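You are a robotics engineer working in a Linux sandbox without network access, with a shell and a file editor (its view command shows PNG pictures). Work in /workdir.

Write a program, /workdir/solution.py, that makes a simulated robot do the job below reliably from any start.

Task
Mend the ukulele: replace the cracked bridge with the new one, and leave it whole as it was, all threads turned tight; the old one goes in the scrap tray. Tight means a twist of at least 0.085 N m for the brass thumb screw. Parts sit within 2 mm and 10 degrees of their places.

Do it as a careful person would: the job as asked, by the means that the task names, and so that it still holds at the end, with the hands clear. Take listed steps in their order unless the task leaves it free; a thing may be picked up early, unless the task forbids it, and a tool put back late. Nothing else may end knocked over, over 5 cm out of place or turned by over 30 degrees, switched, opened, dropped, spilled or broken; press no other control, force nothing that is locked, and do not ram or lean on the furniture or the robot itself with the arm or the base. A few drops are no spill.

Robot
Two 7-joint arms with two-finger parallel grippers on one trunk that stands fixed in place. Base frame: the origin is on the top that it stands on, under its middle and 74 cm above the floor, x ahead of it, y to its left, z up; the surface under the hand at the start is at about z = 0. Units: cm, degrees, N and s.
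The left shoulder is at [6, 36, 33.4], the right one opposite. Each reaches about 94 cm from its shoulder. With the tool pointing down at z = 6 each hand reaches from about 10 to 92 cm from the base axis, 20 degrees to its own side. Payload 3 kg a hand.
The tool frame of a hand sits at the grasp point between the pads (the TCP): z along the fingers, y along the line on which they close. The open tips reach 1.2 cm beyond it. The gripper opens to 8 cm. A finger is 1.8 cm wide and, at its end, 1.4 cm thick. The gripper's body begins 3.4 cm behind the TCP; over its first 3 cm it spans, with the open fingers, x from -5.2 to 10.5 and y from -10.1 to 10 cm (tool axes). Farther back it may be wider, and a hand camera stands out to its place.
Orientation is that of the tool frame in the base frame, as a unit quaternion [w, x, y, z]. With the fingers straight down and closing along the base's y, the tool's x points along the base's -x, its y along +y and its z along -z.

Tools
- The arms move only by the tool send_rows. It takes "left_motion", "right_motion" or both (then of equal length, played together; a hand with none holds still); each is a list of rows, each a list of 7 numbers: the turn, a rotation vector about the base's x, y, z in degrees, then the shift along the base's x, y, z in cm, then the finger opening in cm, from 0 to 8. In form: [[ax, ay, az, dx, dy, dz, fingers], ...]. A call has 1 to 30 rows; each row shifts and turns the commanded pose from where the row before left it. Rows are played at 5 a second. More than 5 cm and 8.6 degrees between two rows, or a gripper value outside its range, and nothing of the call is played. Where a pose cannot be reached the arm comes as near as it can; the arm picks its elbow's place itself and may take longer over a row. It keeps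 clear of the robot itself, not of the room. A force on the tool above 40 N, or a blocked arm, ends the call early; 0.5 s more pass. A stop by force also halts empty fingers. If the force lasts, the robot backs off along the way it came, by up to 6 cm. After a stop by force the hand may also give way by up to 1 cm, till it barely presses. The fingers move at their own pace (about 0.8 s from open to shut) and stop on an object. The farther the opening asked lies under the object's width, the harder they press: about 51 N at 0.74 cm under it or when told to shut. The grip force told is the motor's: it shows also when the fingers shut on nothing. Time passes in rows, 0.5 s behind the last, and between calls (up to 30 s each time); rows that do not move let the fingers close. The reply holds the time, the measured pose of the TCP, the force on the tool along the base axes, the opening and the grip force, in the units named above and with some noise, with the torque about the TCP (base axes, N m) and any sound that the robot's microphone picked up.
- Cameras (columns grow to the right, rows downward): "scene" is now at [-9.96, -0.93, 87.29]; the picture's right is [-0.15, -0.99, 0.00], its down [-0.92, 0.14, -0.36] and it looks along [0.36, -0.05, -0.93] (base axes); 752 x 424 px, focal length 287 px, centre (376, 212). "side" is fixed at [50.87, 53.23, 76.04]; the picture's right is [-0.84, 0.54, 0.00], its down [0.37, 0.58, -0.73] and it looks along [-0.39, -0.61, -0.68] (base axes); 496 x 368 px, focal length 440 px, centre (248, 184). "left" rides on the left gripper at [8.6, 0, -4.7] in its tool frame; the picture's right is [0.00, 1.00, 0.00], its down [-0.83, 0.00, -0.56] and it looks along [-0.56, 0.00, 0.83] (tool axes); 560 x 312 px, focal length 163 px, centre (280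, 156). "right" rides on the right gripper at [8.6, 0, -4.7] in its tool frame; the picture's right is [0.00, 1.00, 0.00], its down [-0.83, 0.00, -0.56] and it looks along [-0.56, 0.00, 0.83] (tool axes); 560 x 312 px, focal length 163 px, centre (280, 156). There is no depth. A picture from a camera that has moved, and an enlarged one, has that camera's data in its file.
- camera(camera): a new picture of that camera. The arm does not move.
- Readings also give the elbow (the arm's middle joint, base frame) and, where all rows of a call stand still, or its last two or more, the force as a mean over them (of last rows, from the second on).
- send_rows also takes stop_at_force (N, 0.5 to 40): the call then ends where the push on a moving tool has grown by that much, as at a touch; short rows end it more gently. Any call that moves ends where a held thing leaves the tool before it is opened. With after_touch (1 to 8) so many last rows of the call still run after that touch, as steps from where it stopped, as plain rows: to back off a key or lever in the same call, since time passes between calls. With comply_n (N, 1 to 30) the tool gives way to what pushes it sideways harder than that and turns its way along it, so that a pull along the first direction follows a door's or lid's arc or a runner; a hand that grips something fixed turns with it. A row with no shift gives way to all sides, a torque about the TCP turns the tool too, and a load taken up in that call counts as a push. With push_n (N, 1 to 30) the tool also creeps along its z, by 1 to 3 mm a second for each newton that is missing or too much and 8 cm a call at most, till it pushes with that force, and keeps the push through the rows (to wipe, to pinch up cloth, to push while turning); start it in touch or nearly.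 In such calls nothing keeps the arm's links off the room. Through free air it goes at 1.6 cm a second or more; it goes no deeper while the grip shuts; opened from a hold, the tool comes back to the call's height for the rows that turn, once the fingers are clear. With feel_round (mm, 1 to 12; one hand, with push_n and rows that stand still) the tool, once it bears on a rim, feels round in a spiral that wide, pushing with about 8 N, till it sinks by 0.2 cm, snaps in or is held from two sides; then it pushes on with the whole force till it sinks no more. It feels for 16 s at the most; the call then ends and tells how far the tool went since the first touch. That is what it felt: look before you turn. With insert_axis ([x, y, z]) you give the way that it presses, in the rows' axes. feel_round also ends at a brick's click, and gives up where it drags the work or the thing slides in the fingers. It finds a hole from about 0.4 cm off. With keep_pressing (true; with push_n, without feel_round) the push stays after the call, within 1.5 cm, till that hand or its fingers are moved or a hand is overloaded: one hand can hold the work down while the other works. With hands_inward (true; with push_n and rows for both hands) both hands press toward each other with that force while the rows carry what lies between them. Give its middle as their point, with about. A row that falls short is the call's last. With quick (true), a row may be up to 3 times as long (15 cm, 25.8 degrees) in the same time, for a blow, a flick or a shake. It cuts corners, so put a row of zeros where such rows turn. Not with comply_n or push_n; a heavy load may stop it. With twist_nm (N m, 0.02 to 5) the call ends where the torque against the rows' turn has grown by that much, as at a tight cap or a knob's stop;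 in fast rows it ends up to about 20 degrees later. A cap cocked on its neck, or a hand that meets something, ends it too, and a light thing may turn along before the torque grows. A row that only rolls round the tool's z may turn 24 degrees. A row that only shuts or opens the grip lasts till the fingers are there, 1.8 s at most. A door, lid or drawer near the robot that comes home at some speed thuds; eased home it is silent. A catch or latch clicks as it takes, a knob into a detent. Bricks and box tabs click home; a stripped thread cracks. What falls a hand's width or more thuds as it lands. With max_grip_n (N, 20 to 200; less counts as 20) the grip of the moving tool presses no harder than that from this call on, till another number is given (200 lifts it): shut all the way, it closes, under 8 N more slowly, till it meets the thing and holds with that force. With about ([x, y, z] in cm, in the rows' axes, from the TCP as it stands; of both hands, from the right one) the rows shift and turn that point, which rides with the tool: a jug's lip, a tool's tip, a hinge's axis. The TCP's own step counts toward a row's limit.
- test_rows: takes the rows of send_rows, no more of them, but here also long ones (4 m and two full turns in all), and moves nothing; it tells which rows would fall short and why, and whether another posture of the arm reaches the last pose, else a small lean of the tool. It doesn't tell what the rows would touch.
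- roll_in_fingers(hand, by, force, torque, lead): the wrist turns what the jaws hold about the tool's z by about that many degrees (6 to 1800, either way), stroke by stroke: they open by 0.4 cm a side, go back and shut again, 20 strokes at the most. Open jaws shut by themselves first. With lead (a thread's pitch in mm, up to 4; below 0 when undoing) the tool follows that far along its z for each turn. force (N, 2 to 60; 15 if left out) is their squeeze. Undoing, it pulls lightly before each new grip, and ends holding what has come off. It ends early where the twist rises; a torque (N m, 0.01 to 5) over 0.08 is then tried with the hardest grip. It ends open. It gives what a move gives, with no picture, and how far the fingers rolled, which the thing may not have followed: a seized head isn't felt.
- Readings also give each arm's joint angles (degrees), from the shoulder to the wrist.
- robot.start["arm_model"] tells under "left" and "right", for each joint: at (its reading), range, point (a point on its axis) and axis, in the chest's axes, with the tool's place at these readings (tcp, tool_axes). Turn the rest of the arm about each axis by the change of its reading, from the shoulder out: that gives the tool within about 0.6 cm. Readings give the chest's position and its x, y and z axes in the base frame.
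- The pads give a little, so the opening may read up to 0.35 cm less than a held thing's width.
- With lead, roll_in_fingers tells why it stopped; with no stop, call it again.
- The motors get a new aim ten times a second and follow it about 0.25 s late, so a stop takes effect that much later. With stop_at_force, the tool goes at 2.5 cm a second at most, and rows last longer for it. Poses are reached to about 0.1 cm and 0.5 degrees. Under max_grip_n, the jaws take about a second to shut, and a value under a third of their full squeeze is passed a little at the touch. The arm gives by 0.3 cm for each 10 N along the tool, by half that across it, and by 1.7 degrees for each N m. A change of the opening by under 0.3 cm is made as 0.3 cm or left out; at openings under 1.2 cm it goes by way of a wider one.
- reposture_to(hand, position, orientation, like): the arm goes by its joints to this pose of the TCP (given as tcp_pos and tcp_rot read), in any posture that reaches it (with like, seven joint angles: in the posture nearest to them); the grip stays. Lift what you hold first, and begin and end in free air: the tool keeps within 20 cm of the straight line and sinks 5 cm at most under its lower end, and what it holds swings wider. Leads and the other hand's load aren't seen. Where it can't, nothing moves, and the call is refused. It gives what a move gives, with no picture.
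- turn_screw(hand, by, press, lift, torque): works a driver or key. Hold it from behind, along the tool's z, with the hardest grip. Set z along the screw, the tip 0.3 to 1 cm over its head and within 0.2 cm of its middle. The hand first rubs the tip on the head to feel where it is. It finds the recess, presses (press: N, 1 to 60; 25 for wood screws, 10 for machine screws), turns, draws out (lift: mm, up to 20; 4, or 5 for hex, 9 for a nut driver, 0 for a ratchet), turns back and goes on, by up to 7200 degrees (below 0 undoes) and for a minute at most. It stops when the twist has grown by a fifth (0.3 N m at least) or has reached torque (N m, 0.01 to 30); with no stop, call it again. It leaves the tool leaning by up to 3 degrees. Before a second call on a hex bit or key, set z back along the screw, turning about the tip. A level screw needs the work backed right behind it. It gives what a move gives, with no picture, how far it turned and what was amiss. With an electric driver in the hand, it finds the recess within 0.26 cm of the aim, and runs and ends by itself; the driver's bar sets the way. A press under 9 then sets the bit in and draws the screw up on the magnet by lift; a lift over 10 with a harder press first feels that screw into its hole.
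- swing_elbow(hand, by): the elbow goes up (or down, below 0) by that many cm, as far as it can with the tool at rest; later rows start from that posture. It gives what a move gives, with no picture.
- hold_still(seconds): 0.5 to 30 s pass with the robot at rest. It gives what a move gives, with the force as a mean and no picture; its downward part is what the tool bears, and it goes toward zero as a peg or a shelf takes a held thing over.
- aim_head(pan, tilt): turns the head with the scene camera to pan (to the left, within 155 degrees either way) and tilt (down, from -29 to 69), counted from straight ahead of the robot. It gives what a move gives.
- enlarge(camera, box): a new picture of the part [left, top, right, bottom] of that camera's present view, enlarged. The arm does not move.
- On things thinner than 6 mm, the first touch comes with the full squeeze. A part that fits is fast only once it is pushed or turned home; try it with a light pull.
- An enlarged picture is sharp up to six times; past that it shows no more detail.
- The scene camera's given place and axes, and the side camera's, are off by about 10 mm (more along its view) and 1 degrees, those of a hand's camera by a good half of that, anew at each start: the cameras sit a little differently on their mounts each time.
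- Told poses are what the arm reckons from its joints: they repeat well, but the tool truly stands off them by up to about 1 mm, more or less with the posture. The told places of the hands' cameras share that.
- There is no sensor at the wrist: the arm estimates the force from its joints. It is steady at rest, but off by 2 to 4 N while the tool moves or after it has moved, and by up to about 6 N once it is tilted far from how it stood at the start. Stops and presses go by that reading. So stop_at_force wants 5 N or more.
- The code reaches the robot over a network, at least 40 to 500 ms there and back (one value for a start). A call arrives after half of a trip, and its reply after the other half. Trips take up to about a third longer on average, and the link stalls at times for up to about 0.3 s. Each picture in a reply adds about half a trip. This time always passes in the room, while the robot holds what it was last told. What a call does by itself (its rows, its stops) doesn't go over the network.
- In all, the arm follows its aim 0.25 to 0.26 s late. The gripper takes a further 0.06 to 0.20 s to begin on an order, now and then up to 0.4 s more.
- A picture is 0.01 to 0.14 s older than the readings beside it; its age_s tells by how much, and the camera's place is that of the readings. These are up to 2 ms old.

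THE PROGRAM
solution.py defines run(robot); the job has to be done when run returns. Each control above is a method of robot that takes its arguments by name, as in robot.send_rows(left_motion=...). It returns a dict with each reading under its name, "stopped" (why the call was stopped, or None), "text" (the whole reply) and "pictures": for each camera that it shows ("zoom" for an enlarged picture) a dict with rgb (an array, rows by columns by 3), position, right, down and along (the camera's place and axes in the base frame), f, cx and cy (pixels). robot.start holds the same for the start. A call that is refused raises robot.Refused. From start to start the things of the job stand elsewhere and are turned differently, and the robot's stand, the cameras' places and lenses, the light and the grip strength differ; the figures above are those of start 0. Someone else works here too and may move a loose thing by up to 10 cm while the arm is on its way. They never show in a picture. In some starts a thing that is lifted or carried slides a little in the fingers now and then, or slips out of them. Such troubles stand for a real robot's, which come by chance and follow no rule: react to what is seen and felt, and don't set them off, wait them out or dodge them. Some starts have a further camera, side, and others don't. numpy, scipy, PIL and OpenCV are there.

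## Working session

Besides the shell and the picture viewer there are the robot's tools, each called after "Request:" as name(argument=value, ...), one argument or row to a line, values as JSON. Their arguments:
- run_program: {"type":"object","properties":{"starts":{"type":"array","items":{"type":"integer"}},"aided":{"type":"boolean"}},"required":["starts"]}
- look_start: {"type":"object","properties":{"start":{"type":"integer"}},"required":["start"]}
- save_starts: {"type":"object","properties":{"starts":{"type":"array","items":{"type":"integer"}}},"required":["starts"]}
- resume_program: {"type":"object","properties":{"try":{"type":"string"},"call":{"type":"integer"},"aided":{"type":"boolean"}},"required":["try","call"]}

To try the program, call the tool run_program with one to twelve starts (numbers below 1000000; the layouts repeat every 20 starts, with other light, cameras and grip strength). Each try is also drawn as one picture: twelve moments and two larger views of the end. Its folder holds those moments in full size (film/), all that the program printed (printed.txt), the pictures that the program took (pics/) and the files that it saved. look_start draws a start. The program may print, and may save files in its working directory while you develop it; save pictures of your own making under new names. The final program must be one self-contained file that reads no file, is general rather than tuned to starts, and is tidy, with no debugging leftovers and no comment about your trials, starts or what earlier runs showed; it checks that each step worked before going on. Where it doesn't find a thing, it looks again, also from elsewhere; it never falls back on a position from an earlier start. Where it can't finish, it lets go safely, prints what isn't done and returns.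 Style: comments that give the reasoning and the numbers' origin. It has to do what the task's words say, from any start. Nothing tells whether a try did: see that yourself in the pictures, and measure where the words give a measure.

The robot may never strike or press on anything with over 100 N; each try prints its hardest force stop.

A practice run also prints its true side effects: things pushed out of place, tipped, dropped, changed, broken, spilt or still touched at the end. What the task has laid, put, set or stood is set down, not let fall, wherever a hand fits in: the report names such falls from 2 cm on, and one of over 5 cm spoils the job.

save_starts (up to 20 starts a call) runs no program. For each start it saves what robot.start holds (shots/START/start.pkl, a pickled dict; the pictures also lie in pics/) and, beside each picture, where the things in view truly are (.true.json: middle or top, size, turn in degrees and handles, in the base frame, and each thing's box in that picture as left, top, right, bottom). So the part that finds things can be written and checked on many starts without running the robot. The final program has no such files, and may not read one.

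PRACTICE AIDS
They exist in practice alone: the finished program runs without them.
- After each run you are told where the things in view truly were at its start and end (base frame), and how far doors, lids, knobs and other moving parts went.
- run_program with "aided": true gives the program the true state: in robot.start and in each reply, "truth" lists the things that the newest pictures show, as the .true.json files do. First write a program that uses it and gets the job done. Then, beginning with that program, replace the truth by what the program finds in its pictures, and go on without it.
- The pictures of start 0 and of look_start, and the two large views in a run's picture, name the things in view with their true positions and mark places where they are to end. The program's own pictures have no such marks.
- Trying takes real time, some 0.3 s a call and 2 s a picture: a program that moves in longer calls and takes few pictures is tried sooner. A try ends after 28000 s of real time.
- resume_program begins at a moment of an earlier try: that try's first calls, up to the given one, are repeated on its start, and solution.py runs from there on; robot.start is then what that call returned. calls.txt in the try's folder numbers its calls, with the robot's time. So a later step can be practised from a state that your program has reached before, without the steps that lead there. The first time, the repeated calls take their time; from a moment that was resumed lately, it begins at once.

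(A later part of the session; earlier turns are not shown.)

View /workdir/pics/all0.png

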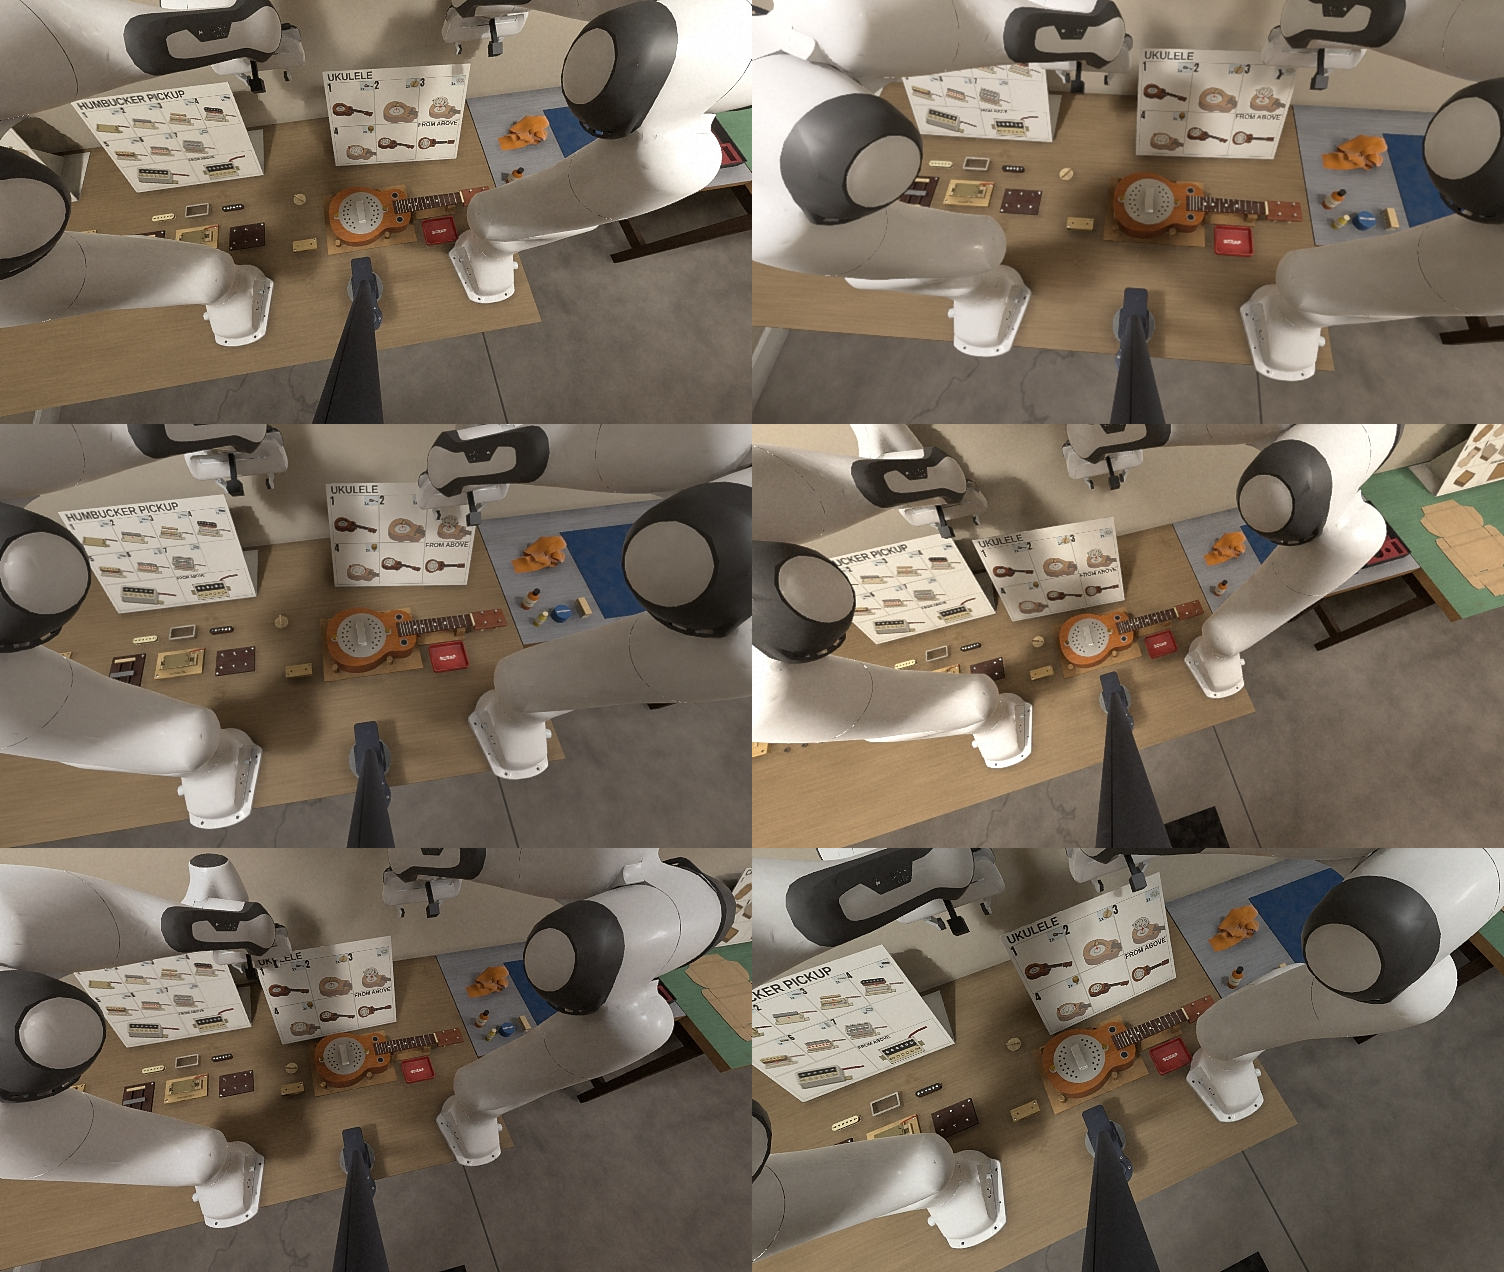

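View /workdir/pics/all1.png

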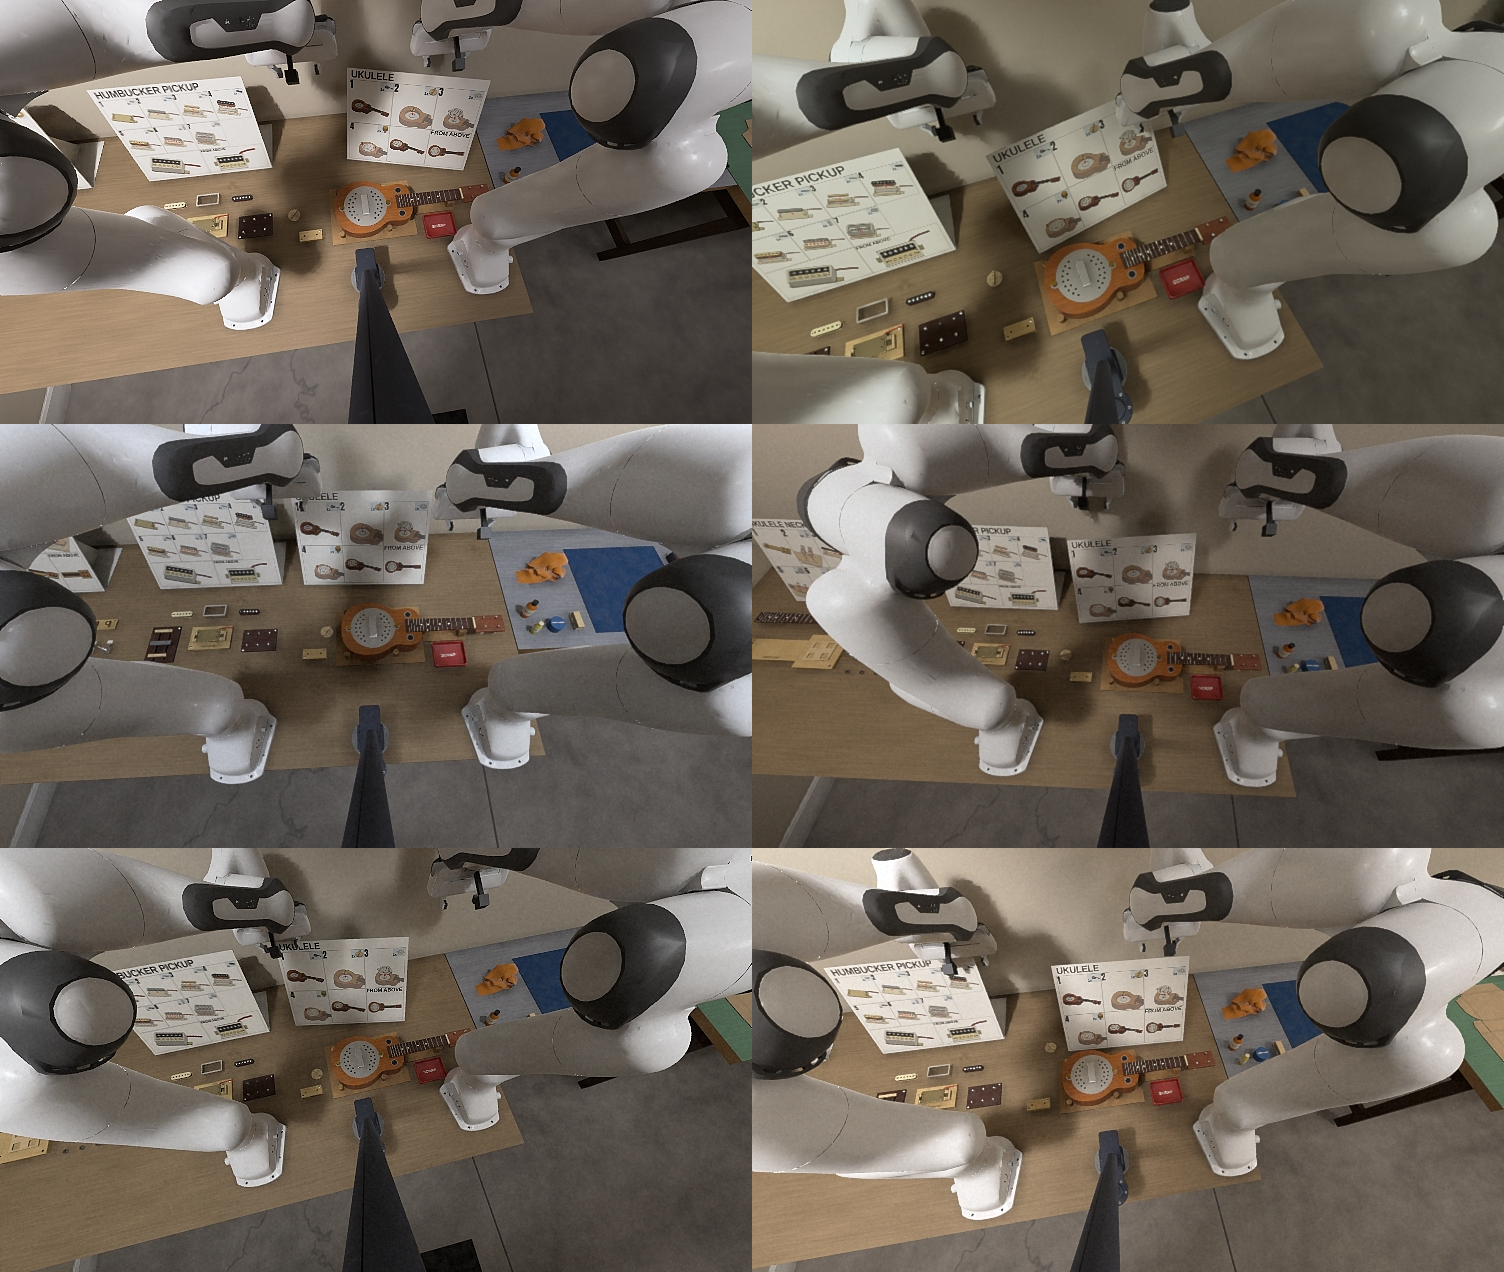

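View /workdir/pics/all2.png

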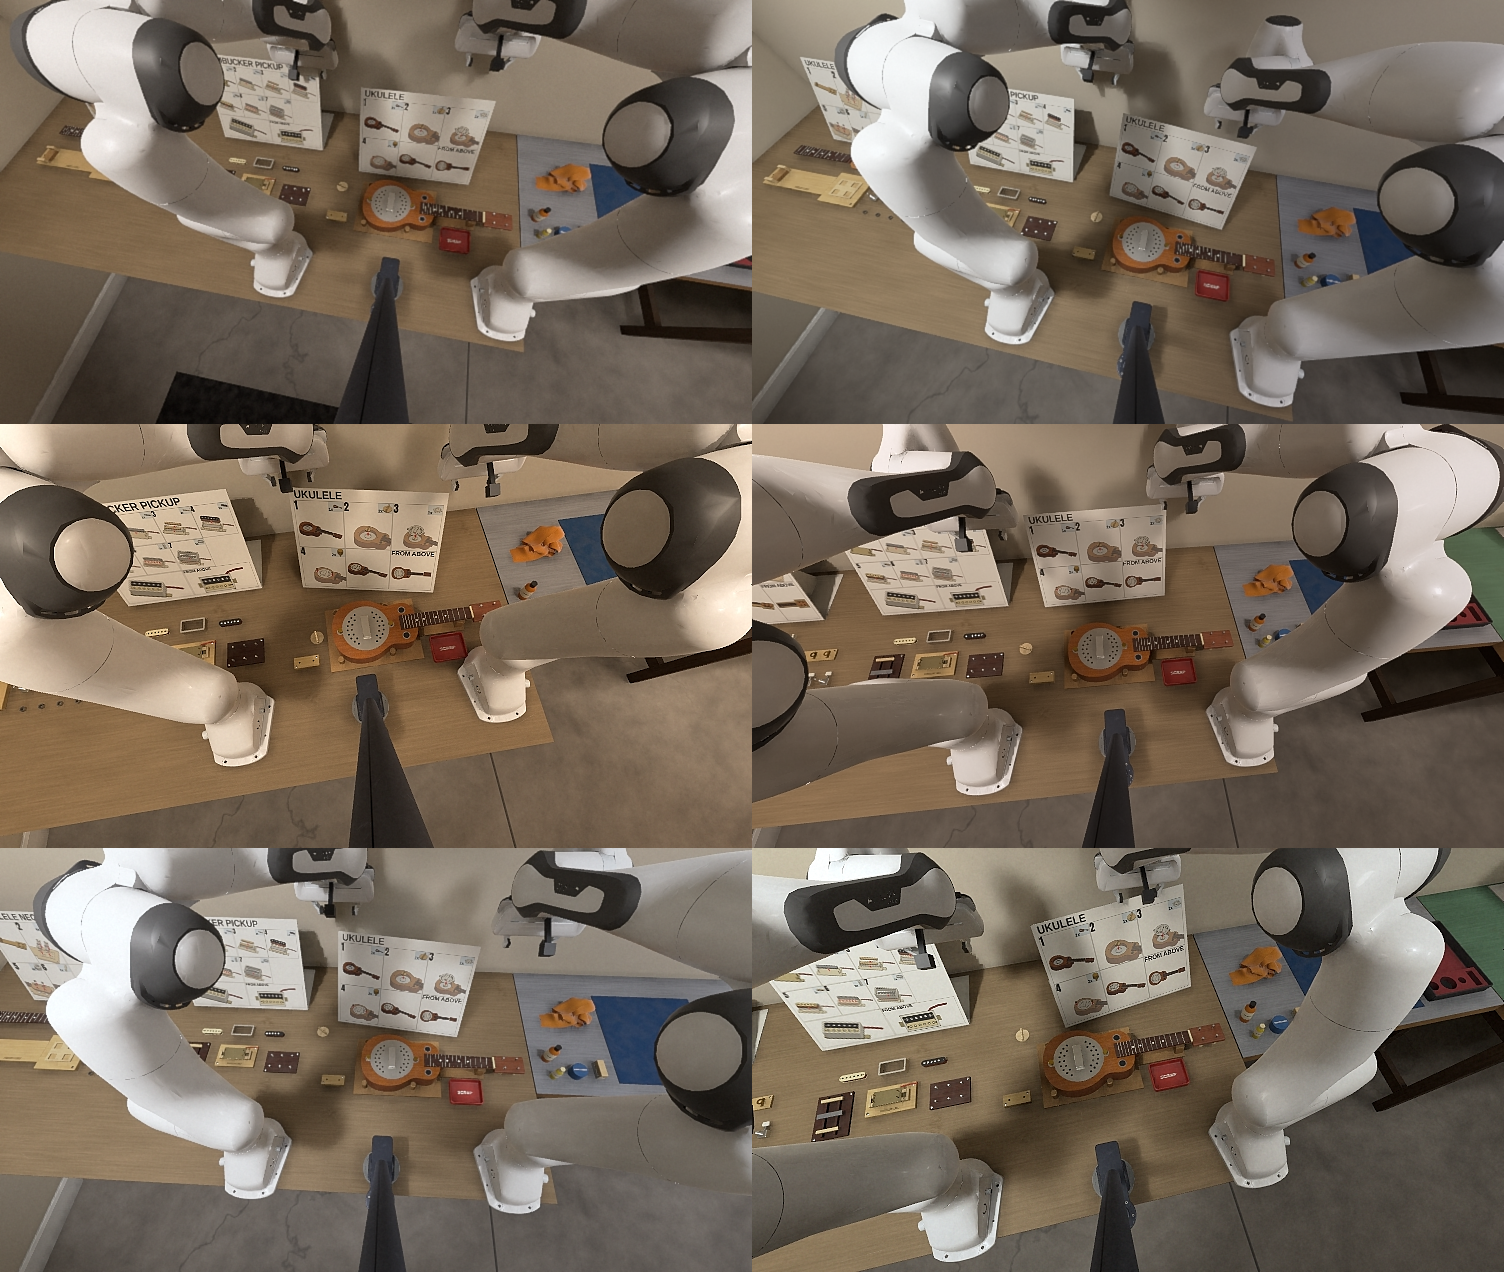

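```bash
mkdir -p /workdir/dev; cd /workdir; cat > dev/u.py <<'E'
import pickle,json,glob,numpy as np,cv2
from PIL import Image
def load(path):
    d=json.load(open(path.replace('.png','.json')))
    p={k:(np.array(v) if isinstance(v,list) else v) for k,v in d.items()}
    p['rgb']=np.array(Image.open(path).convert('RGB'))
    return p
def start(s): return pickle.load(open(f'/workdir/shots/{s}/start.pkl','rb'))
def proj(p,P):
    d=np.asarray(P,float)-p['position']
    z=d@p['along']
    return np.stack([p['cx']+p['f']*(d@p['right'])/z,p['cy']+p['f']*(d@p['down'])/z],-1)
def back(p,uv,z):
    uv=np.asarray(uv,float)
    d=p['along']+((uv[...,0:1]-p['cx'])*p['right']+(uv[...,1:2]-p['cy'])*p['down'])/p['f']
    return p['position']+d*((z-p['position'][2])/d[...,2:3])
def top(p,x0,x1,y0,y1,z,s,grid=0):
    X,Y=np.meshgrid(np.arange(x1,x0,-1/s),np.arange(y1,y0,-1/s),indexing='ij')
    uv=proj(p,np.stack([X,Y,X*0+z],-1)).astype(np.float32)-.5
    im=cv2.remap(p['rgb'],uv[...,0],uv[...,1],cv2.INTER_LINEAR)
    if grid:
        for x in np.arange(np.ceil(x0/grid)*grid,x1,grid):
            r=int((x1-x)*s); im[min(r,len(im)-1),::4]=(0,255,255); cv2.putText(im,f'{x:g}',(2,r-2),0,.35,(255,255,0))
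        for y in np.arange(np.ceil(y0/grid)*grid,y1,grid):
            c=int((y1-y)*s); im[::4,min(c,im.shape[1]-1)]=(0,255,255); cv2.putText(im,f'{y:g}',(c+2,10),0,.35,(255,255,0))
    return im
def tile(ims,n,name,scale=1):
    ims=[np.array(Image.open(i).convert('RGB')) if isinstance(i,str) else i for i in ims]
    ims=[np.dstack([i]*3) if i.ndim==2 else i for i in ims]
    if scale!=1: ims=[cv2.resize(i,None,fx=scale,fy=scale,interpolation=cv2.INTER_AREA) for i in ims]
    h=max(i.shape[0] for i in ims);w=max(i.shape[1] for i in ims)
    out=np.zeros((h*((len(ims)+n-1)//n),w*n,3),np.uint8)
    for k,i in enumerate(ims): out[k//n*h:k//n*h+i.shape[0],k%n*w:k%n*w+i.shape[1]]=i
    Image.fromarray(out).save('/workdir/pics/'+name+'.png')
E
cat > /tmp/a.py <<'E'
import sys; sys.path.insert(0,'/workdir/dev')
from u import *
tile([top(start(s)['pictures']['scene'],-20,65,-60,60,0,6,10) for s in [0,3,4,11]],2,'top')
E
python3 /tmp/a.py
cat > solution.py <<'E'
import numpy as np
from scipy.spatial.transform import Rotation as Rot
def run(robot):
    s=robot.start
    def test(h,p,yaw):
        c=np.array(s[h+'_tcp_pos'])
        mid=np.array([p[0],p[1],25.])
        rows=[[0,0,yaw,*(mid-c),4],[0,0,0,0,0,p[2]-25,4]]
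        try:
            r=robot.test_rows(**{h+'_motion':[[float(v) for v in r] for r in rows]})
            print(h,p,yaw,'->',r['text'][:400], [k for k in r if k not in('text','pictures','stopped')])
        except robot.Refused as e: print('refused',e)
    for y in (0,45,-45,90,-90): test('left',[14,-25,2],y)
    for y in (0,45): test('right',[14,-25,2],y)
    for y in (0,45): test('right',[24,-25,2],y)
    for y in (0,-45): test('left',[14,17,3],y)
    for y in (0,-45): test('left',[24,22,2],y)
    for y in (0,45,90,-45): test('right',[14,22,3],y)
    for y in (0,45,90,135,180,-45,-90,-135): test('right',[22,-9.3,7],y)
    for y in (0,45,90,135,-180,-45,-90,-135): test('left',[22,3,7],y)
    for y in (0,90): test('right',[2,16,3],y)
    for y in (0,-90): test('left',[1,-16,3],y)
    for y in (0,90): test('right',[1,-15,3],y)
    for y in (0,-90): test('left',[1,14,3],y)
E
```

```text
(no output)
```

Request:
run_program(
  starts=[0],
  aided=true,
)

```text
start 0: the program ran to its end; ended at 6 s after 41 calls; force stops 0; side effects: none; picture: runs/003_start0/film.png
truly, at the start (base frame, cm): new bridge middle [32.1, 17.3, 0.8], turned -45.0 degrees; cover plate middle [22.0, -2.0, 6.6], turned -90.0 degrees; brass thumb screw middle [22.0, 5.3, 6.2], turned -90.0 degrees; brass thumb screw middle [22.0, -9.3, 6.2], turned -90.0 degrees; scrap tray top [14.0, -25.5, 0.4], turned 90.0 degrees; resonator leaflet middle [50.5, -17.6, 13.3], turned -95.0 degrees; duster middle [43.9, -64.2, 2.5], its own corners [[45.2, -54.6, 0.1], [40.9, -63.3, 0.1], [43.8, -70.8, 0.1], [42.8, -60.4, 4.2]], 16% lying open; polish bottle middle [27.5, -53.5, 4.1], turned -90.0 degrees; pickup leaflet middle [52.9, 50.0, 13.3], turned -90.0 degrees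; black screw coil middle [32.5, 39.0, 0.6], turned -90.0 degrees
truly, at the end (base frame, cm): new bridge middle [32.1, 17.3, 0.8], turned -45.0 degrees; cover plate middle [22.0, -2.0, 6.6], turned -90.0 degrees; brass thumb screw middle [22.0, 5.3, 6.2], turned -90.0 degrees; brass thumb screw middle [22.0, -9.3, 6.2], turned -90.0 degrees; scrap tray top [14.0, -25.5, 0.4], turned 90.0 degrees; resonator leaflet middle [50.5, -17.6, 13.3], turned -95.0 degrees; duster middle [43.9, -64.2, 2.5], its own corners [[45.2, -54.6, 0.1], [40.9, -63.3, 0.1], [43.8, -70.8, 0.1], [42.8, -60.4, 4.2]], 16% lying open; polish bottle middle [27.5, -53.5, 4.1], turned -90.0 degrees; pickup leaflet middle [52.9, 50.0, 13.3], turned -90.0 degrees; black screw coil middle [32.5, 39.0, 0.6], turned -90.0 degrees
in reach', 'truth']
left [22, 3, 7] 90 -> every row is in reach ['every row is in reach', 'truth']
left [22, 3, 7] 135 -> left hand would fall short: row 1, 2 (row 1: the arm would meet the robot's body; short by 5.0 cm and 22.0 degrees; another posture of the arm reaches the last pose) ['left hand would fall short', 'truth']
left [22, 3, 7] -180 -> every row is in reach ['every row is in reach', 'truth']
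left [22, 3, 7] -45 -> every row is in reach ['every row is in reach', 'truth']
left [22, 3, 7] -90 -> every row is in reach ['every row is in reach', 'truth']
left [22, 3, 7] -135 -> every row is in reach ['every row is in reach', 'truth']
right [2, 16, 3] 0 -> right hand would fall short: row 1, 2 (row 1: the arm would meet the other arm; short by 7.2 cm and 0.0 degrees; another posture of the arm reaches the last pose) ['right hand would fall short', 'truth']
right [2, 16, 3] 90 -> right hand would fall short: row 1, 2 (row 1: the arm would meet the robot's body; short by 4.8 cm and 6.0 degrees; another posture of the arm reaches the last pose) ['right hand would fall short', 'truth']
left [1, -16, 3] 0 -> left hand would fall short: row 1, 2 (row 1: the arm would meet the other arm; short by 9.9 cm and 0.0 degrees; another posture of the arm reaches the last pose) ['left hand would fall short', 'truth']
left [1, -16, 3] -90 -> left hand would fall short: row 1, 2 (row 1: the arm would meet the robot's body; short by 4.7 cm and 7.0 degrees; another posture of the arm reaches the last pose) ['left hand would fall short', 'truth']
right [1, -15, 3] 0 -> right hand would fall short: row 1, 2 (row 1: the arm would meet the robot's body; short by 25.7 cm and 0.0 degrees; another posture of the arm reaches the last pose) ['right hand would fall short', 'truth']
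right [1, -15, 3] 90 -> right hand would fall short: row 1, 2 (row 1: joint 2, 4 at its end (1 is at the shoulder); short by 23.4 cm and 35.0 degrees; another posture of the arm reaches the last pose) ['right hand would fall short', 'truth']
left [1, 14, 3] 0 -> left hand would fall short: row 2 (row 2: joint 2, 4 at its end (1 is at the shoulder); short by 20.7 cm and 0.0 degrees; another posture of the arm reaches the last pose) ['left hand would fall short', 'truth']
left [1, 14, 3] -90 -> left hand would fall short: row 2 (row 2: joint 2, 4 at its end (1 is at the shoulder); short by 20.7 cm and 0.0 degrees; another posture of the arm reaches the last pose) ['left hand would fall short', 'truth']
```

View /workdir/pics/top.png

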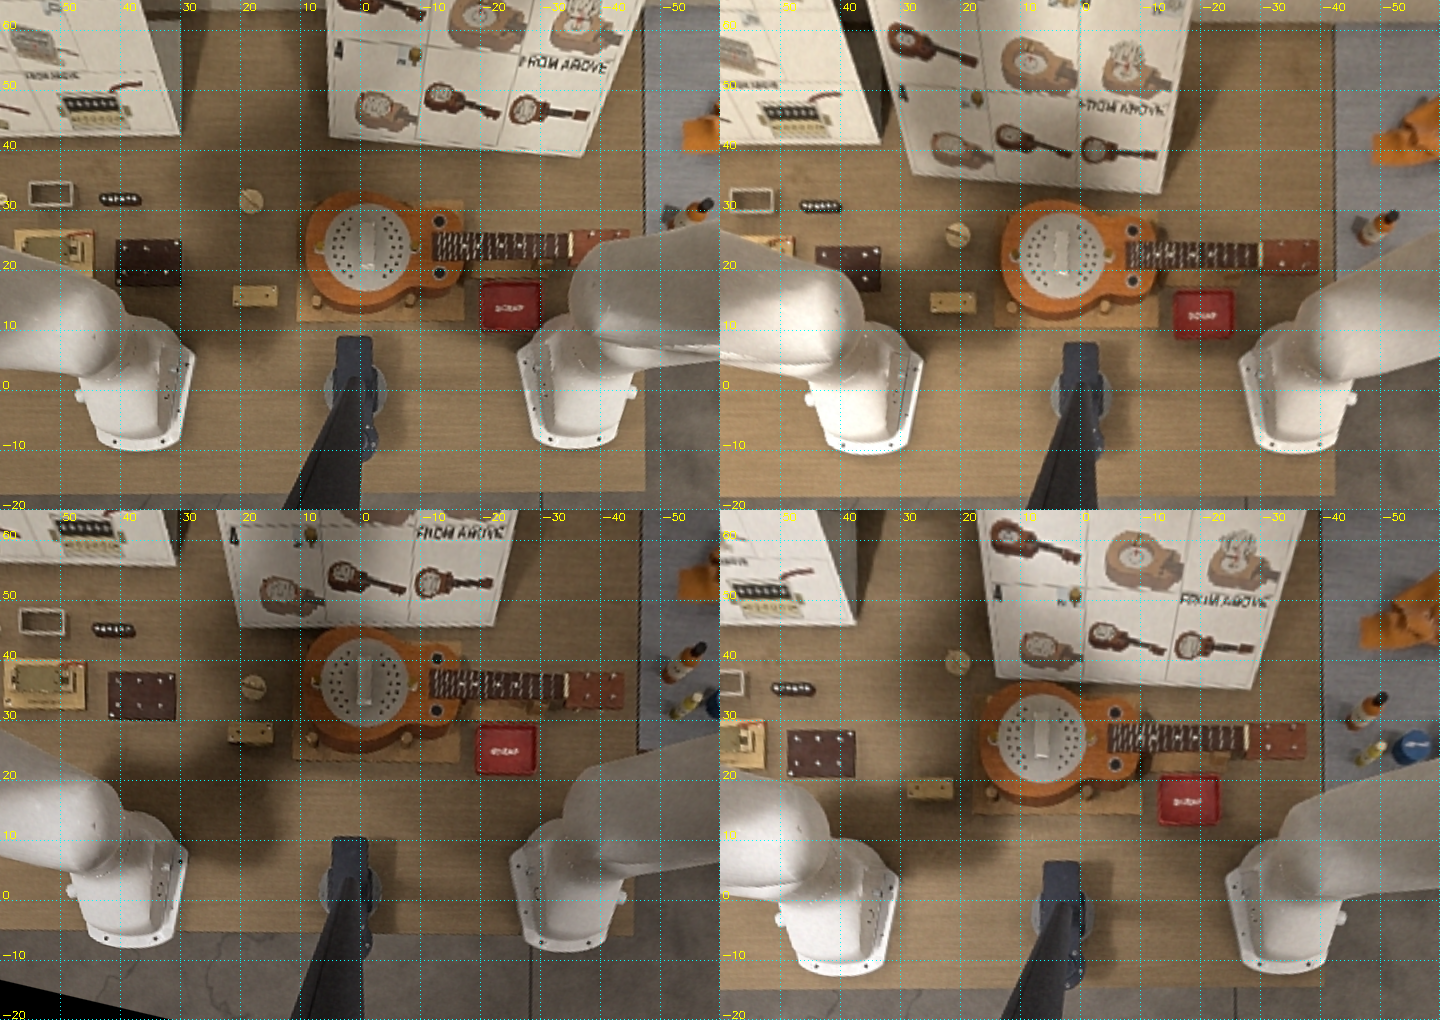

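```bash
cd /workdir; cat runs/003*/printed.txt | cut -c1-330
```

```text
left [14, -25, 2] 0 -> left hand would fall short: row 1, 2 (row 1: the arm would meet the other arm; short by 7.0 cm and 0.0 degrees; no clear posture reaches the last pose from here) ['left hand would fall short', 'truth']
left [14, -25, 2] 45 -> left hand would fall short: row 1, 2 (row 1: the arm would meet the other arm; short by 10.7 cm and 9.0 degrees; no clear posture reaches the last pose from here) ['left hand would fall short', 'truth']
left [14, -25, 2] -45 -> left hand would fall short: row 1, 2 (row 1: the arm would meet the other arm; short by 9.6 cm and 8.0 degrees; no clear posture reaches the last pose from here) ['left hand would fall short', 'truth']
left [14, -25, 2] 90 -> left hand would fall short: row 1, 2 (row 1: the arm would meet the robot's body; short by 9.1 cm and 15.0 degrees; no clear posture reaches the last pose from here) ['left hand would fall short', 'truth']
left [14, -25, 2] -90 -> left hand would fall short: row 1, 2 (row 1: the arm would meet the other arm; short by 9.1 cm and 15.0 degrees; no clear posture reaches the last pose from here; it does with the tool turned by [-30.0, 0.0, 0.0] degrees about the base axes) ['left hand would fall short', 'truth']
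right [14, -25, 2] 0 -> right hand would fall short: row 1, 2 (row 1: the arm would meet the robot's body; short by 13.4 cm and 0.0 degrees; no clear posture reaches the last pose from here) ['right hand would fall short', 'truth']
right [14, -25, 2] 45 -> right hand would fall short: row 1, 2 (row 1: joint 2, 4 at its end (1 is at the shoulder); short by 12.1 cm and 12.0 degrees; no clear posture reaches the last pose from here) ['right hand would fall short', 'truth']
right [24, -25, 2] 0 -> right hand would fall short: row 1, 2 (row 1: the arm would meet the robot's body; short by 1.9 cm and 0.0 degrees; another posture of the arm reaches the last pose) ['right hand would fall short', 'truth']
right [24, -25, 2] 45 -> right hand would fall short: row 1, 2 (row 1: joint 2, 4 at its end (1 is at the shoulder); short by 1.0 cm and 1.0 degrees; no clear posture reaches the last pose from here; it does with the tool turned by [-15.0, 0.0, 0.0] degrees about the base axes) ['right hand would fall short', 'truth']
left [14, 17, 3] 0 -> left hand would fall short: row 1, 2 (row 1: joint 2, 4 at its end (1 is at the shoulder); short by 1.8 cm and 0.0 degrees; another posture of the arm reaches the last pose) ['left hand would fall short', 'truth']
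left [14, 17, 3] -45 -> left hand would fall short: row 1, 2 (row 1: the arm would meet the robot's body; short by 3.0 cm and 4.0 degrees; another posture of the arm reaches the last pose) ['left hand would fall short', 'truth']
left [24, 22, 2] 0 -> left hand would fall short: row 2 (row 2: joint 2, 4 at its end (1 is at the shoulder); short by 21.2 cm and 0.0 degrees; another posture of the arm reaches the last pose) ['left hand would fall short', 'truth']
left [24, 22, 2] -45 -> left hand would fall short: row 2 (row 2: joint 2, 4 at its end (1 is at the shoulder); short by 21.2 cm and 0.0 degrees; another posture of the arm reaches the last pose) ['left hand would fall short', 'truth']
right [14, 22, 3] 0 -> right hand would fall short: row 1, 2 (row 1: the arm would meet the other arm; short by 1.7 cm and 0.0 degrees; no clear posture reaches the last pose from here; it does with the tool turned by [21.0, 21.0, 0.0] degrees about the base axes) ['right hand would fall short', 'truth']
right [14, 22, 3] 45 -> right hand would fall short: row 1, 2 (row 1: the arm would meet the other arm; short by 5.4 cm and 3.0 degrees; no clear posture reaches the last pose from here) ['right hand would fall short', 'truth']
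right [14, 22, 3] 90 -> right hand would fall short: row 1, 2 (row 1: the arm would meet the other arm; short by 2.8 cm and 3.0 degrees; another posture of the arm reaches the last pose) ['right hand would fall short', 'truth']
right [14, 22, 3] -45 -> right hand would fall short: row 1, 2 (row 1: the arm would meet the other arm; short by 5.5 cm and 3.0 degrees; no clear posture reaches the last pose from here) ['right hand would fall short', 'truth']
right [22, -9.3, 7] 0 -> every row is in reach ['every row is in reach', 'truth']
right [22, -9.3, 7] 45 -> every row is in reach ['every row is in reach', 'truth']
right [22, -9.3, 7] 90 -> every row is in reach ['every row is in reach', 'truth']
right [22, -9.3, 7] 135 -> every row is in reach ['every row is in reach', 'truth']
right [22, -9.3, 7] 180 -> every row is in reach ['every row is in reach', 'truth']
right [22, -9.3, 7] -45 -> every row is in reach ['every row is in reach', 'truth']
right [22, -9.3, 7] -90 -> every row is in reach ['every row is in reach', 'truth']
right [22, -9.3, 7] -135 -> right hand would fall short: row 1, 2 (row 1: joint 2, 7 at its end (1 is at the shoulder); short by 4.0 cm and 12.0 degrees; another posture of the arm reaches the last pose) ['right hand would fall short', 'truth']
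left [22, 3, 7] 0 -> every row is in reach ['every row is in reach', 'truth']
left [22, 3, 7] 45 -> every row is in reach ['every row is in reach', 'truth']
left [22, 3, 7] 90 -> every row is in reach ['every row is in reach', 'truth']
left [22, 3, 7] 135 -> left hand would fall short: row 1, 2 (row 1: the arm would meet the robot's body; short by 5.0 cm and 22.0 degrees; another posture of the arm reaches the last pose) ['left hand would fall short', 'truth']
left [22, 3, 7] -180 -> every row is in reach ['every row is in reach', 'truth']
left [22, 3, 7] -45 -> every row is in reach ['every row is in reach', 'truth']
left [22, 3, 7] -90 -> every row is in reach ['every row is in reach', 'truth']
left [22, 3, 7] -135 -> every row is in reach ['every row is in reach', 'truth']
right [2, 16, 3] 0 -> right hand would fall short: row 1, 2 (row 1: the arm would meet the other arm; short by 7.2 cm and 0.0 degrees; another posture of the arm reaches the last pose) ['right hand would fall short', 'truth']
right [2, 16, 3] 90 -> right hand would fall short: row 1, 2 (row 1: the arm would meet the robot's body; short by 4.8 cm and 6.0 degrees; another posture of the arm reaches the last pose) ['right hand would fall short', 'truth']
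left [1, -16, 3] 0 -> left hand would fall short: row 1, 2 (row 1: the arm would meet the other arm; short by 9.9 cm and 0.0 degrees; another posture of the arm reaches the last pose) ['left hand would fall short', 'truth']
left [1, -16, 3] -90 -> left hand would fall short: row 1, 2 (row 1: the arm would meet the robot's body; short by 4.7 cm and 7.0 degrees; another posture of the arm reaches the last pose) ['left hand would fall short', 'truth']
right [1, -15, 3] 0 -> right hand would fall short: row 1, 2 (row 1: the arm would meet the robot's body; short by 25.7 cm and 0.0 degrees; another posture of the arm reaches the last pose) ['right hand would fall short', 'truth']
right [1, -15, 3] 90 -> right hand would fall short: row 1, 2 (row 1: joint 2, 4 at its end (1 is at the shoulder); short by 23.4 cm and 35.0 degrees; another posture of the arm reaches the last pose) ['right hand would fall short', 'truth']
left [1, 14, 3] 0 -> left hand would fall short: row 2 (row 2: joint 2, 4 at its end (1 is at the shoulder); short by 20.7 cm and 0.0 degrees; another posture of the arm reaches the last pose) ['left hand would fall short', 'truth']
left [1, 14, 3] -90 -> left hand would fall short: row 2 (row 2: joint 2, 4 at its end (1 is at the shoulder); short by 20.7 cm and 0.0 degrees; another posture of the arm reaches the last pose) ['left hand would fall short', 'truth']
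```

```bash
cd /workdir; cat > dev/lib.py <<'E'
import numpy as np, cv2, pickle
from scipy.spatial.transform import Rotation as Rot
DOWN=Rot.from_matrix(np.diag([-1.,1.,-1.]))
def rz(a): return Rot.from_euler('z',a,degrees=True)
def down(yaw=0,lean=0): return rz(yaw)*Rot.from_euler('y',lean,degrees=True)*DOWN
class Arm:
    def __init__(s,robot,name,st):
        s.robot,s.name,s.st=robot,name,st
        s.open=round(s.get('grip_width'),1) if s.get('gripper_force')<3 else 0
        s.open=min(s.open,8)
    def get(s,k): return s.st['r'][s.name+'_'+k]
    @property
    def pos(s): return np.array(s.get('tcp_pos'))
    @property
    def rot(s): return Rot.from_quat(np.roll(s.get('tcp_rot'),-1))
    def call(s,tool,**k):
        r=getattr(s.robot,tool)(**k)
        if s.name+'_tcp_pos' in r: s.st['r']=r
        return r
    def rows(s,rows,**k):
        return s.call('send_rows',**{s.name+'_motion':[[float(v) for v in r] for r in rows]},**k)
    def go(s,p=None,R=None,op=None,step=4,turn=8,still=0,**k):
        if op is not None: s.open=op
        d=np.zeros(3) if p is None else np.array(p,float)-s.pos
        w=np.zeros(3) if R is None else (R*s.rot.inv()).as_rotvec(degrees=True)
        n=max(1,int(np.ceil(max(np.linalg.norm(d)/step,np.linalg.norm(w)/turn))))
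        rows=[[*(w/n),*(d/n),s.open]]*n+[[0]*6+[s.open]]*still
        for i in range(0,len(rows),30):
            r=s.rows(rows[i:i+30],**k)
            if r['stopped']: print('STOPPED',r['stopped']); break
        return r
    def grip(s,op,**k):
        s.open=op
        return s.rows([[0]*6+[op]],**k)
    def show(s,tag=''):
        e=(s.rot*DOWN.inv()).as_euler('xyz',degrees=True)
        r=s.st['r']
        extra=[l for l in r['text'].split('\n') if not l.startswith(('left_','right_','time','chest','head'))]
        print(tag,r['time'],s.pos,e.round(2),'F',s.get('contact_force'),'T',s.get('ft_torque'),'w',s.get('grip_width'),s.get('gripper_force'),s.get('joint angles'),extra)
    def fk(s,q,m):
        p=np.array(m['tcp']);R=Rot.from_matrix(np.array(m['tool_axes']).T)
        for i in reversed(range(7)):
            T=Rot.from_rotvec(np.array(m['axis'][i])*(q[i]-m['at'][i]),degrees=True)
            p=T.apply(p-m['point'][i])+m['point'][i];R=T*R
        return p+s.st['r']['chest position'],R
    def posture(s,q):
        p,R=s.fk(q,s.robot.start['arm_model'][s.name])
        return s.call('reposture_to',hand=s.name,position=p.tolist(),orientation=np.roll(R.as_quat(),1).tolist(),like=[float(v) for v in q])
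    def test(s,*poses):
        p,R=s.pos,s.rot;rows=[]
        for q,S in poses:
            rows.append([*(S*R.inv()).as_rotvec(degrees=True),*(np.array(q)-p),s.open]);p,R=np.array(q),S
        return s.robot.test_rows(**{s.name+'_motion':[[float(v) for v in r] for r in rows]})['text']
def arms(robot):
    st={'r':robot.start}
    if 'left_tcp_pos' not in robot.start: st['r']=robot.hold_still(seconds=0.5)
    return Arm(robot,'left',st),Arm(robot,'right',st)
def proj(p,P):
    d=np.asarray(P,float)-p['position']
    z=d@p['along']
    return np.stack([p['cx']+p['f']*(d@p['right'])/z,p['cy']+p['f']*(d@p['down'])/z],-1)
def zoom(a,P,k):
    d=a.rot.inv().apply(np.array(P)-a.pos)-[8.6,0,-4.7]
    z=d@[-.562,0,.827];u=280+162.6*d[1]/z;v=156+162.6*(d@[-.827,0,-.562])/z
    w,h=280/k,156/k
    u=np.clip(u,w,560-w);v=np.clip(v,h,312-h)
    return a.robot.enlarge(camera=a.name,box=[int(round(x)) for x in (u-w,v-h,u+w,v+h)])
PARK=[55,-25,-100,100,-25,75,0]
E
cat dev/lib.py - > solution.py <<'E'
def run(robot):
    L,R=arms(robot)
    c=np.array([t for t in robot.start['truth'] if t['name']=='cover plate'][0]['centre'])*[1,1,0]
    for a in (L,R):
        r=a.go([*a.pos[:2],42],op=3); a.show('up'); print(list(r['pictures']))
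    L.posture(PARK); L.show('park')
    R.go(c+[0,0,42],down()); R.show()
    R.go(c+[0,0,16],down()); R.show()
    robot.camera(camera='side');robot.camera(camera='scene');robot.camera(camera='right')
    for p in ([*(c[:2]+[-7,21]),2.3],[*(c[:2]+[-7,17]),2.3],[5,16,2],[4,14,2],[2,16,2]):
        for y in (-60,-30,0,20,40,60,90,120):
            print(p,y,R.test(([p[0],p[1],12],down(y)),(p,down(y)))[-150:])
    R.go(c+[10,-20,35],down()); R.posture(PARK); R.show('park')
    L.call('reposture_to',hand='left',position=[30,10,35],orientation=[0,0,1,0],like=[40,-30,0,140,0,70,40]); L.show()
    L.go(c+[0,0,16],down()); L.show()
    robot.camera(camera='side');robot.camera(camera='scene');robot.camera(camera='left')
    for p in ([14,-25.5,1.8],[15,-23.5,1.8]):
        for y,l in ((-90,0),(-60,0),(-40,0),(0,0),(30,0),(50,0),(90,0),(30,15),(50,15),(50,30),(90,20),(-127,0),(-127,-15),(-100,-15),(-100,0)):
            print(p,y,l,L.test(([p[0],p[1],12],down(y,l)),(p,down(y,l)))[-150:])
E
```

```text
(no output)
```

Request:
run_program(
  starts=[3],
  aided=true,
)

```text
start 3: the program ran to its end; ended at 39 s after 85 calls; force stops 0; side effects: none; picture: runs/004_start3/film.png
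truly, at the start (base frame, cm): new bridge middle [27.7, 20.9, 0.8], turned 159.0 degrees; cover plate middle [22.0, 3.0, 6.6], turned -90.0 degrees; brass thumb screw middle [22.0, 10.3, 6.2], turned -90.0 degrees; brass thumb screw middle [22.0, -4.3, 6.2], turned -90.0 degrees; cracked bridge middle [22.0, 3.0, 5.8], turned -90.0 degrees; scrap tray top [14.0, -20.5, 0.4], turned 90.0 degrees; resonator leaflet middle [46.0, 6.8, 13.3], turned -95.0 degrees; pickup leaflet middle [52.9, 55.0, 13.3], turned -90.0 degrees; black screw coil middle [32.5, 44.0, 0.6], turned -90.0 degrees
truly, at the end (base frame, cm): new bridge middle [27.7, 20.9, 0.8], turned 159.0 degrees; cover plate middle [22.0, 3.0, 6.6], turned -90.0 degrees; brass thumb screw middle [22.0, 10.3, 6.2], turned -90.0 degrees; brass thumb screw middle [22.0, -4.3, 6.2], turned -90.0 degrees; cracked bridge middle [22.0, 3.0, 5.8], turned -90.0 degrees; scrap tray top [14.0, -20.5, 0.4], turned 90.0 degrees; resonator ukulele middle [22.0, -12.7, 3.9], turned -90.0 degrees; resonator leaflet middle [46.0, 6.8, 13.3], turned -95.0 degrees; scrap tray middle [14.0, -20.5, 1.1], turned -90.0 degrees; pole slug middle [20.0, 36.1, 1.0], turned -90.0 degrees; pole slug middle [24.0, 36.1, 1.0], turned -90.0 degrees; pole slug middle [24.0, 39.5, 1.0], turned -90.0 degrees; black screw coil middle [32.5, 44.0, 0.6], turned -90.0 degrees
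nd 0.0 degrees; no clear posture reaches the last pose from here; it does with the tool turned by [-30.0, 5.0, 0.0] degrees about the base axes)
[15, -23.5, 1.8] -90 0 .8 cm and 0.0 degrees; no clear posture reaches the last pose from here; it does with the tool turned by [0.0, 15.0, 0.0] degrees about the base axes)
[15, -23.5, 1.8] -60 0 ould fall short: row 1, 2 (row 1: the arm would meet the other arm; short by 0.7 cm and 2.0 degrees; no clear posture reaches the last pose from here)
[15, -23.5, 1.8] -40 0 ould fall short: row 1, 2 (row 1: the arm would meet the other arm; short by 1.7 cm and 3.0 degrees; no clear posture reaches the last pose from here)
[15, -23.5, 1.8] 0 0  cm and 0.0 degrees; no clear posture reaches the last pose from here; it does with the tool turned by [-21.0, 21.0, 0.0] degrees about the base axes)
[15, -23.5, 1.8] 30 0 7 cm and 1.0 degrees; no clear posture reaches the last pose from here; it does with the tool turned by [-29.0, 8.0, 0.0] degrees about the base axes)
[15, -23.5, 1.8] 50 0 ould fall short: row 1, 2 (row 1: the arm would meet the other arm; short by 2.3 cm and 4.0 degrees; no clear posture reaches the last pose from here)
[15, -23.5, 1.8] 90 0 cm and 19.0 degrees; no clear posture reaches the last pose from here; it does with the tool turned by [-21.0, 21.0, 0.0] degrees about the base axes)
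[15, -23.5, 1.8] 30 15 2 cm and 0.0 degrees; no clear posture reaches the last pose from here; it does with the tool turned by [-28.0, 8.0, 5.0] degrees about the base axes)
[15, -23.5, 1.8] 50 15  cm and 0.0 degrees; no clear posture reaches the last pose from here; it does with the tool turned by [-29.0, -2.0, 5.0] degrees about the base axes)
[15, -23.5, 1.8] 50 30 5 cm and 0.0 degrees; no clear posture reaches the last pose from here; it does with the tool turned by [-14.0, 0.0, 5.0] degrees about the base axes)
[15, -23.5, 1.8] 90 20 7 cm and 2.0 degrees; no clear posture reaches the last pose from here; it does with the tool turned by [-15.0, 0.0, 0.0] degrees about the base axes)
[15, -23.5, 1.8] -127 0  cm and 0.0 degrees; no clear posture reaches the last pose from here; it does with the tool turned by [-15.0, -2.0, 0.0] degrees about the base axes)
[15, -23.5, 1.8] -127 -15 every row is in reach
[15, -23.5, 1.8] -100 -15 every row is in reach
[15, -23.5, 1.8] -100 0 .1 cm and 0.0 degrees; no clear posture reaches the last pose from here; it does with the tool turned by [3.0, 15.0, 0.0] degrees about the base axes)
```

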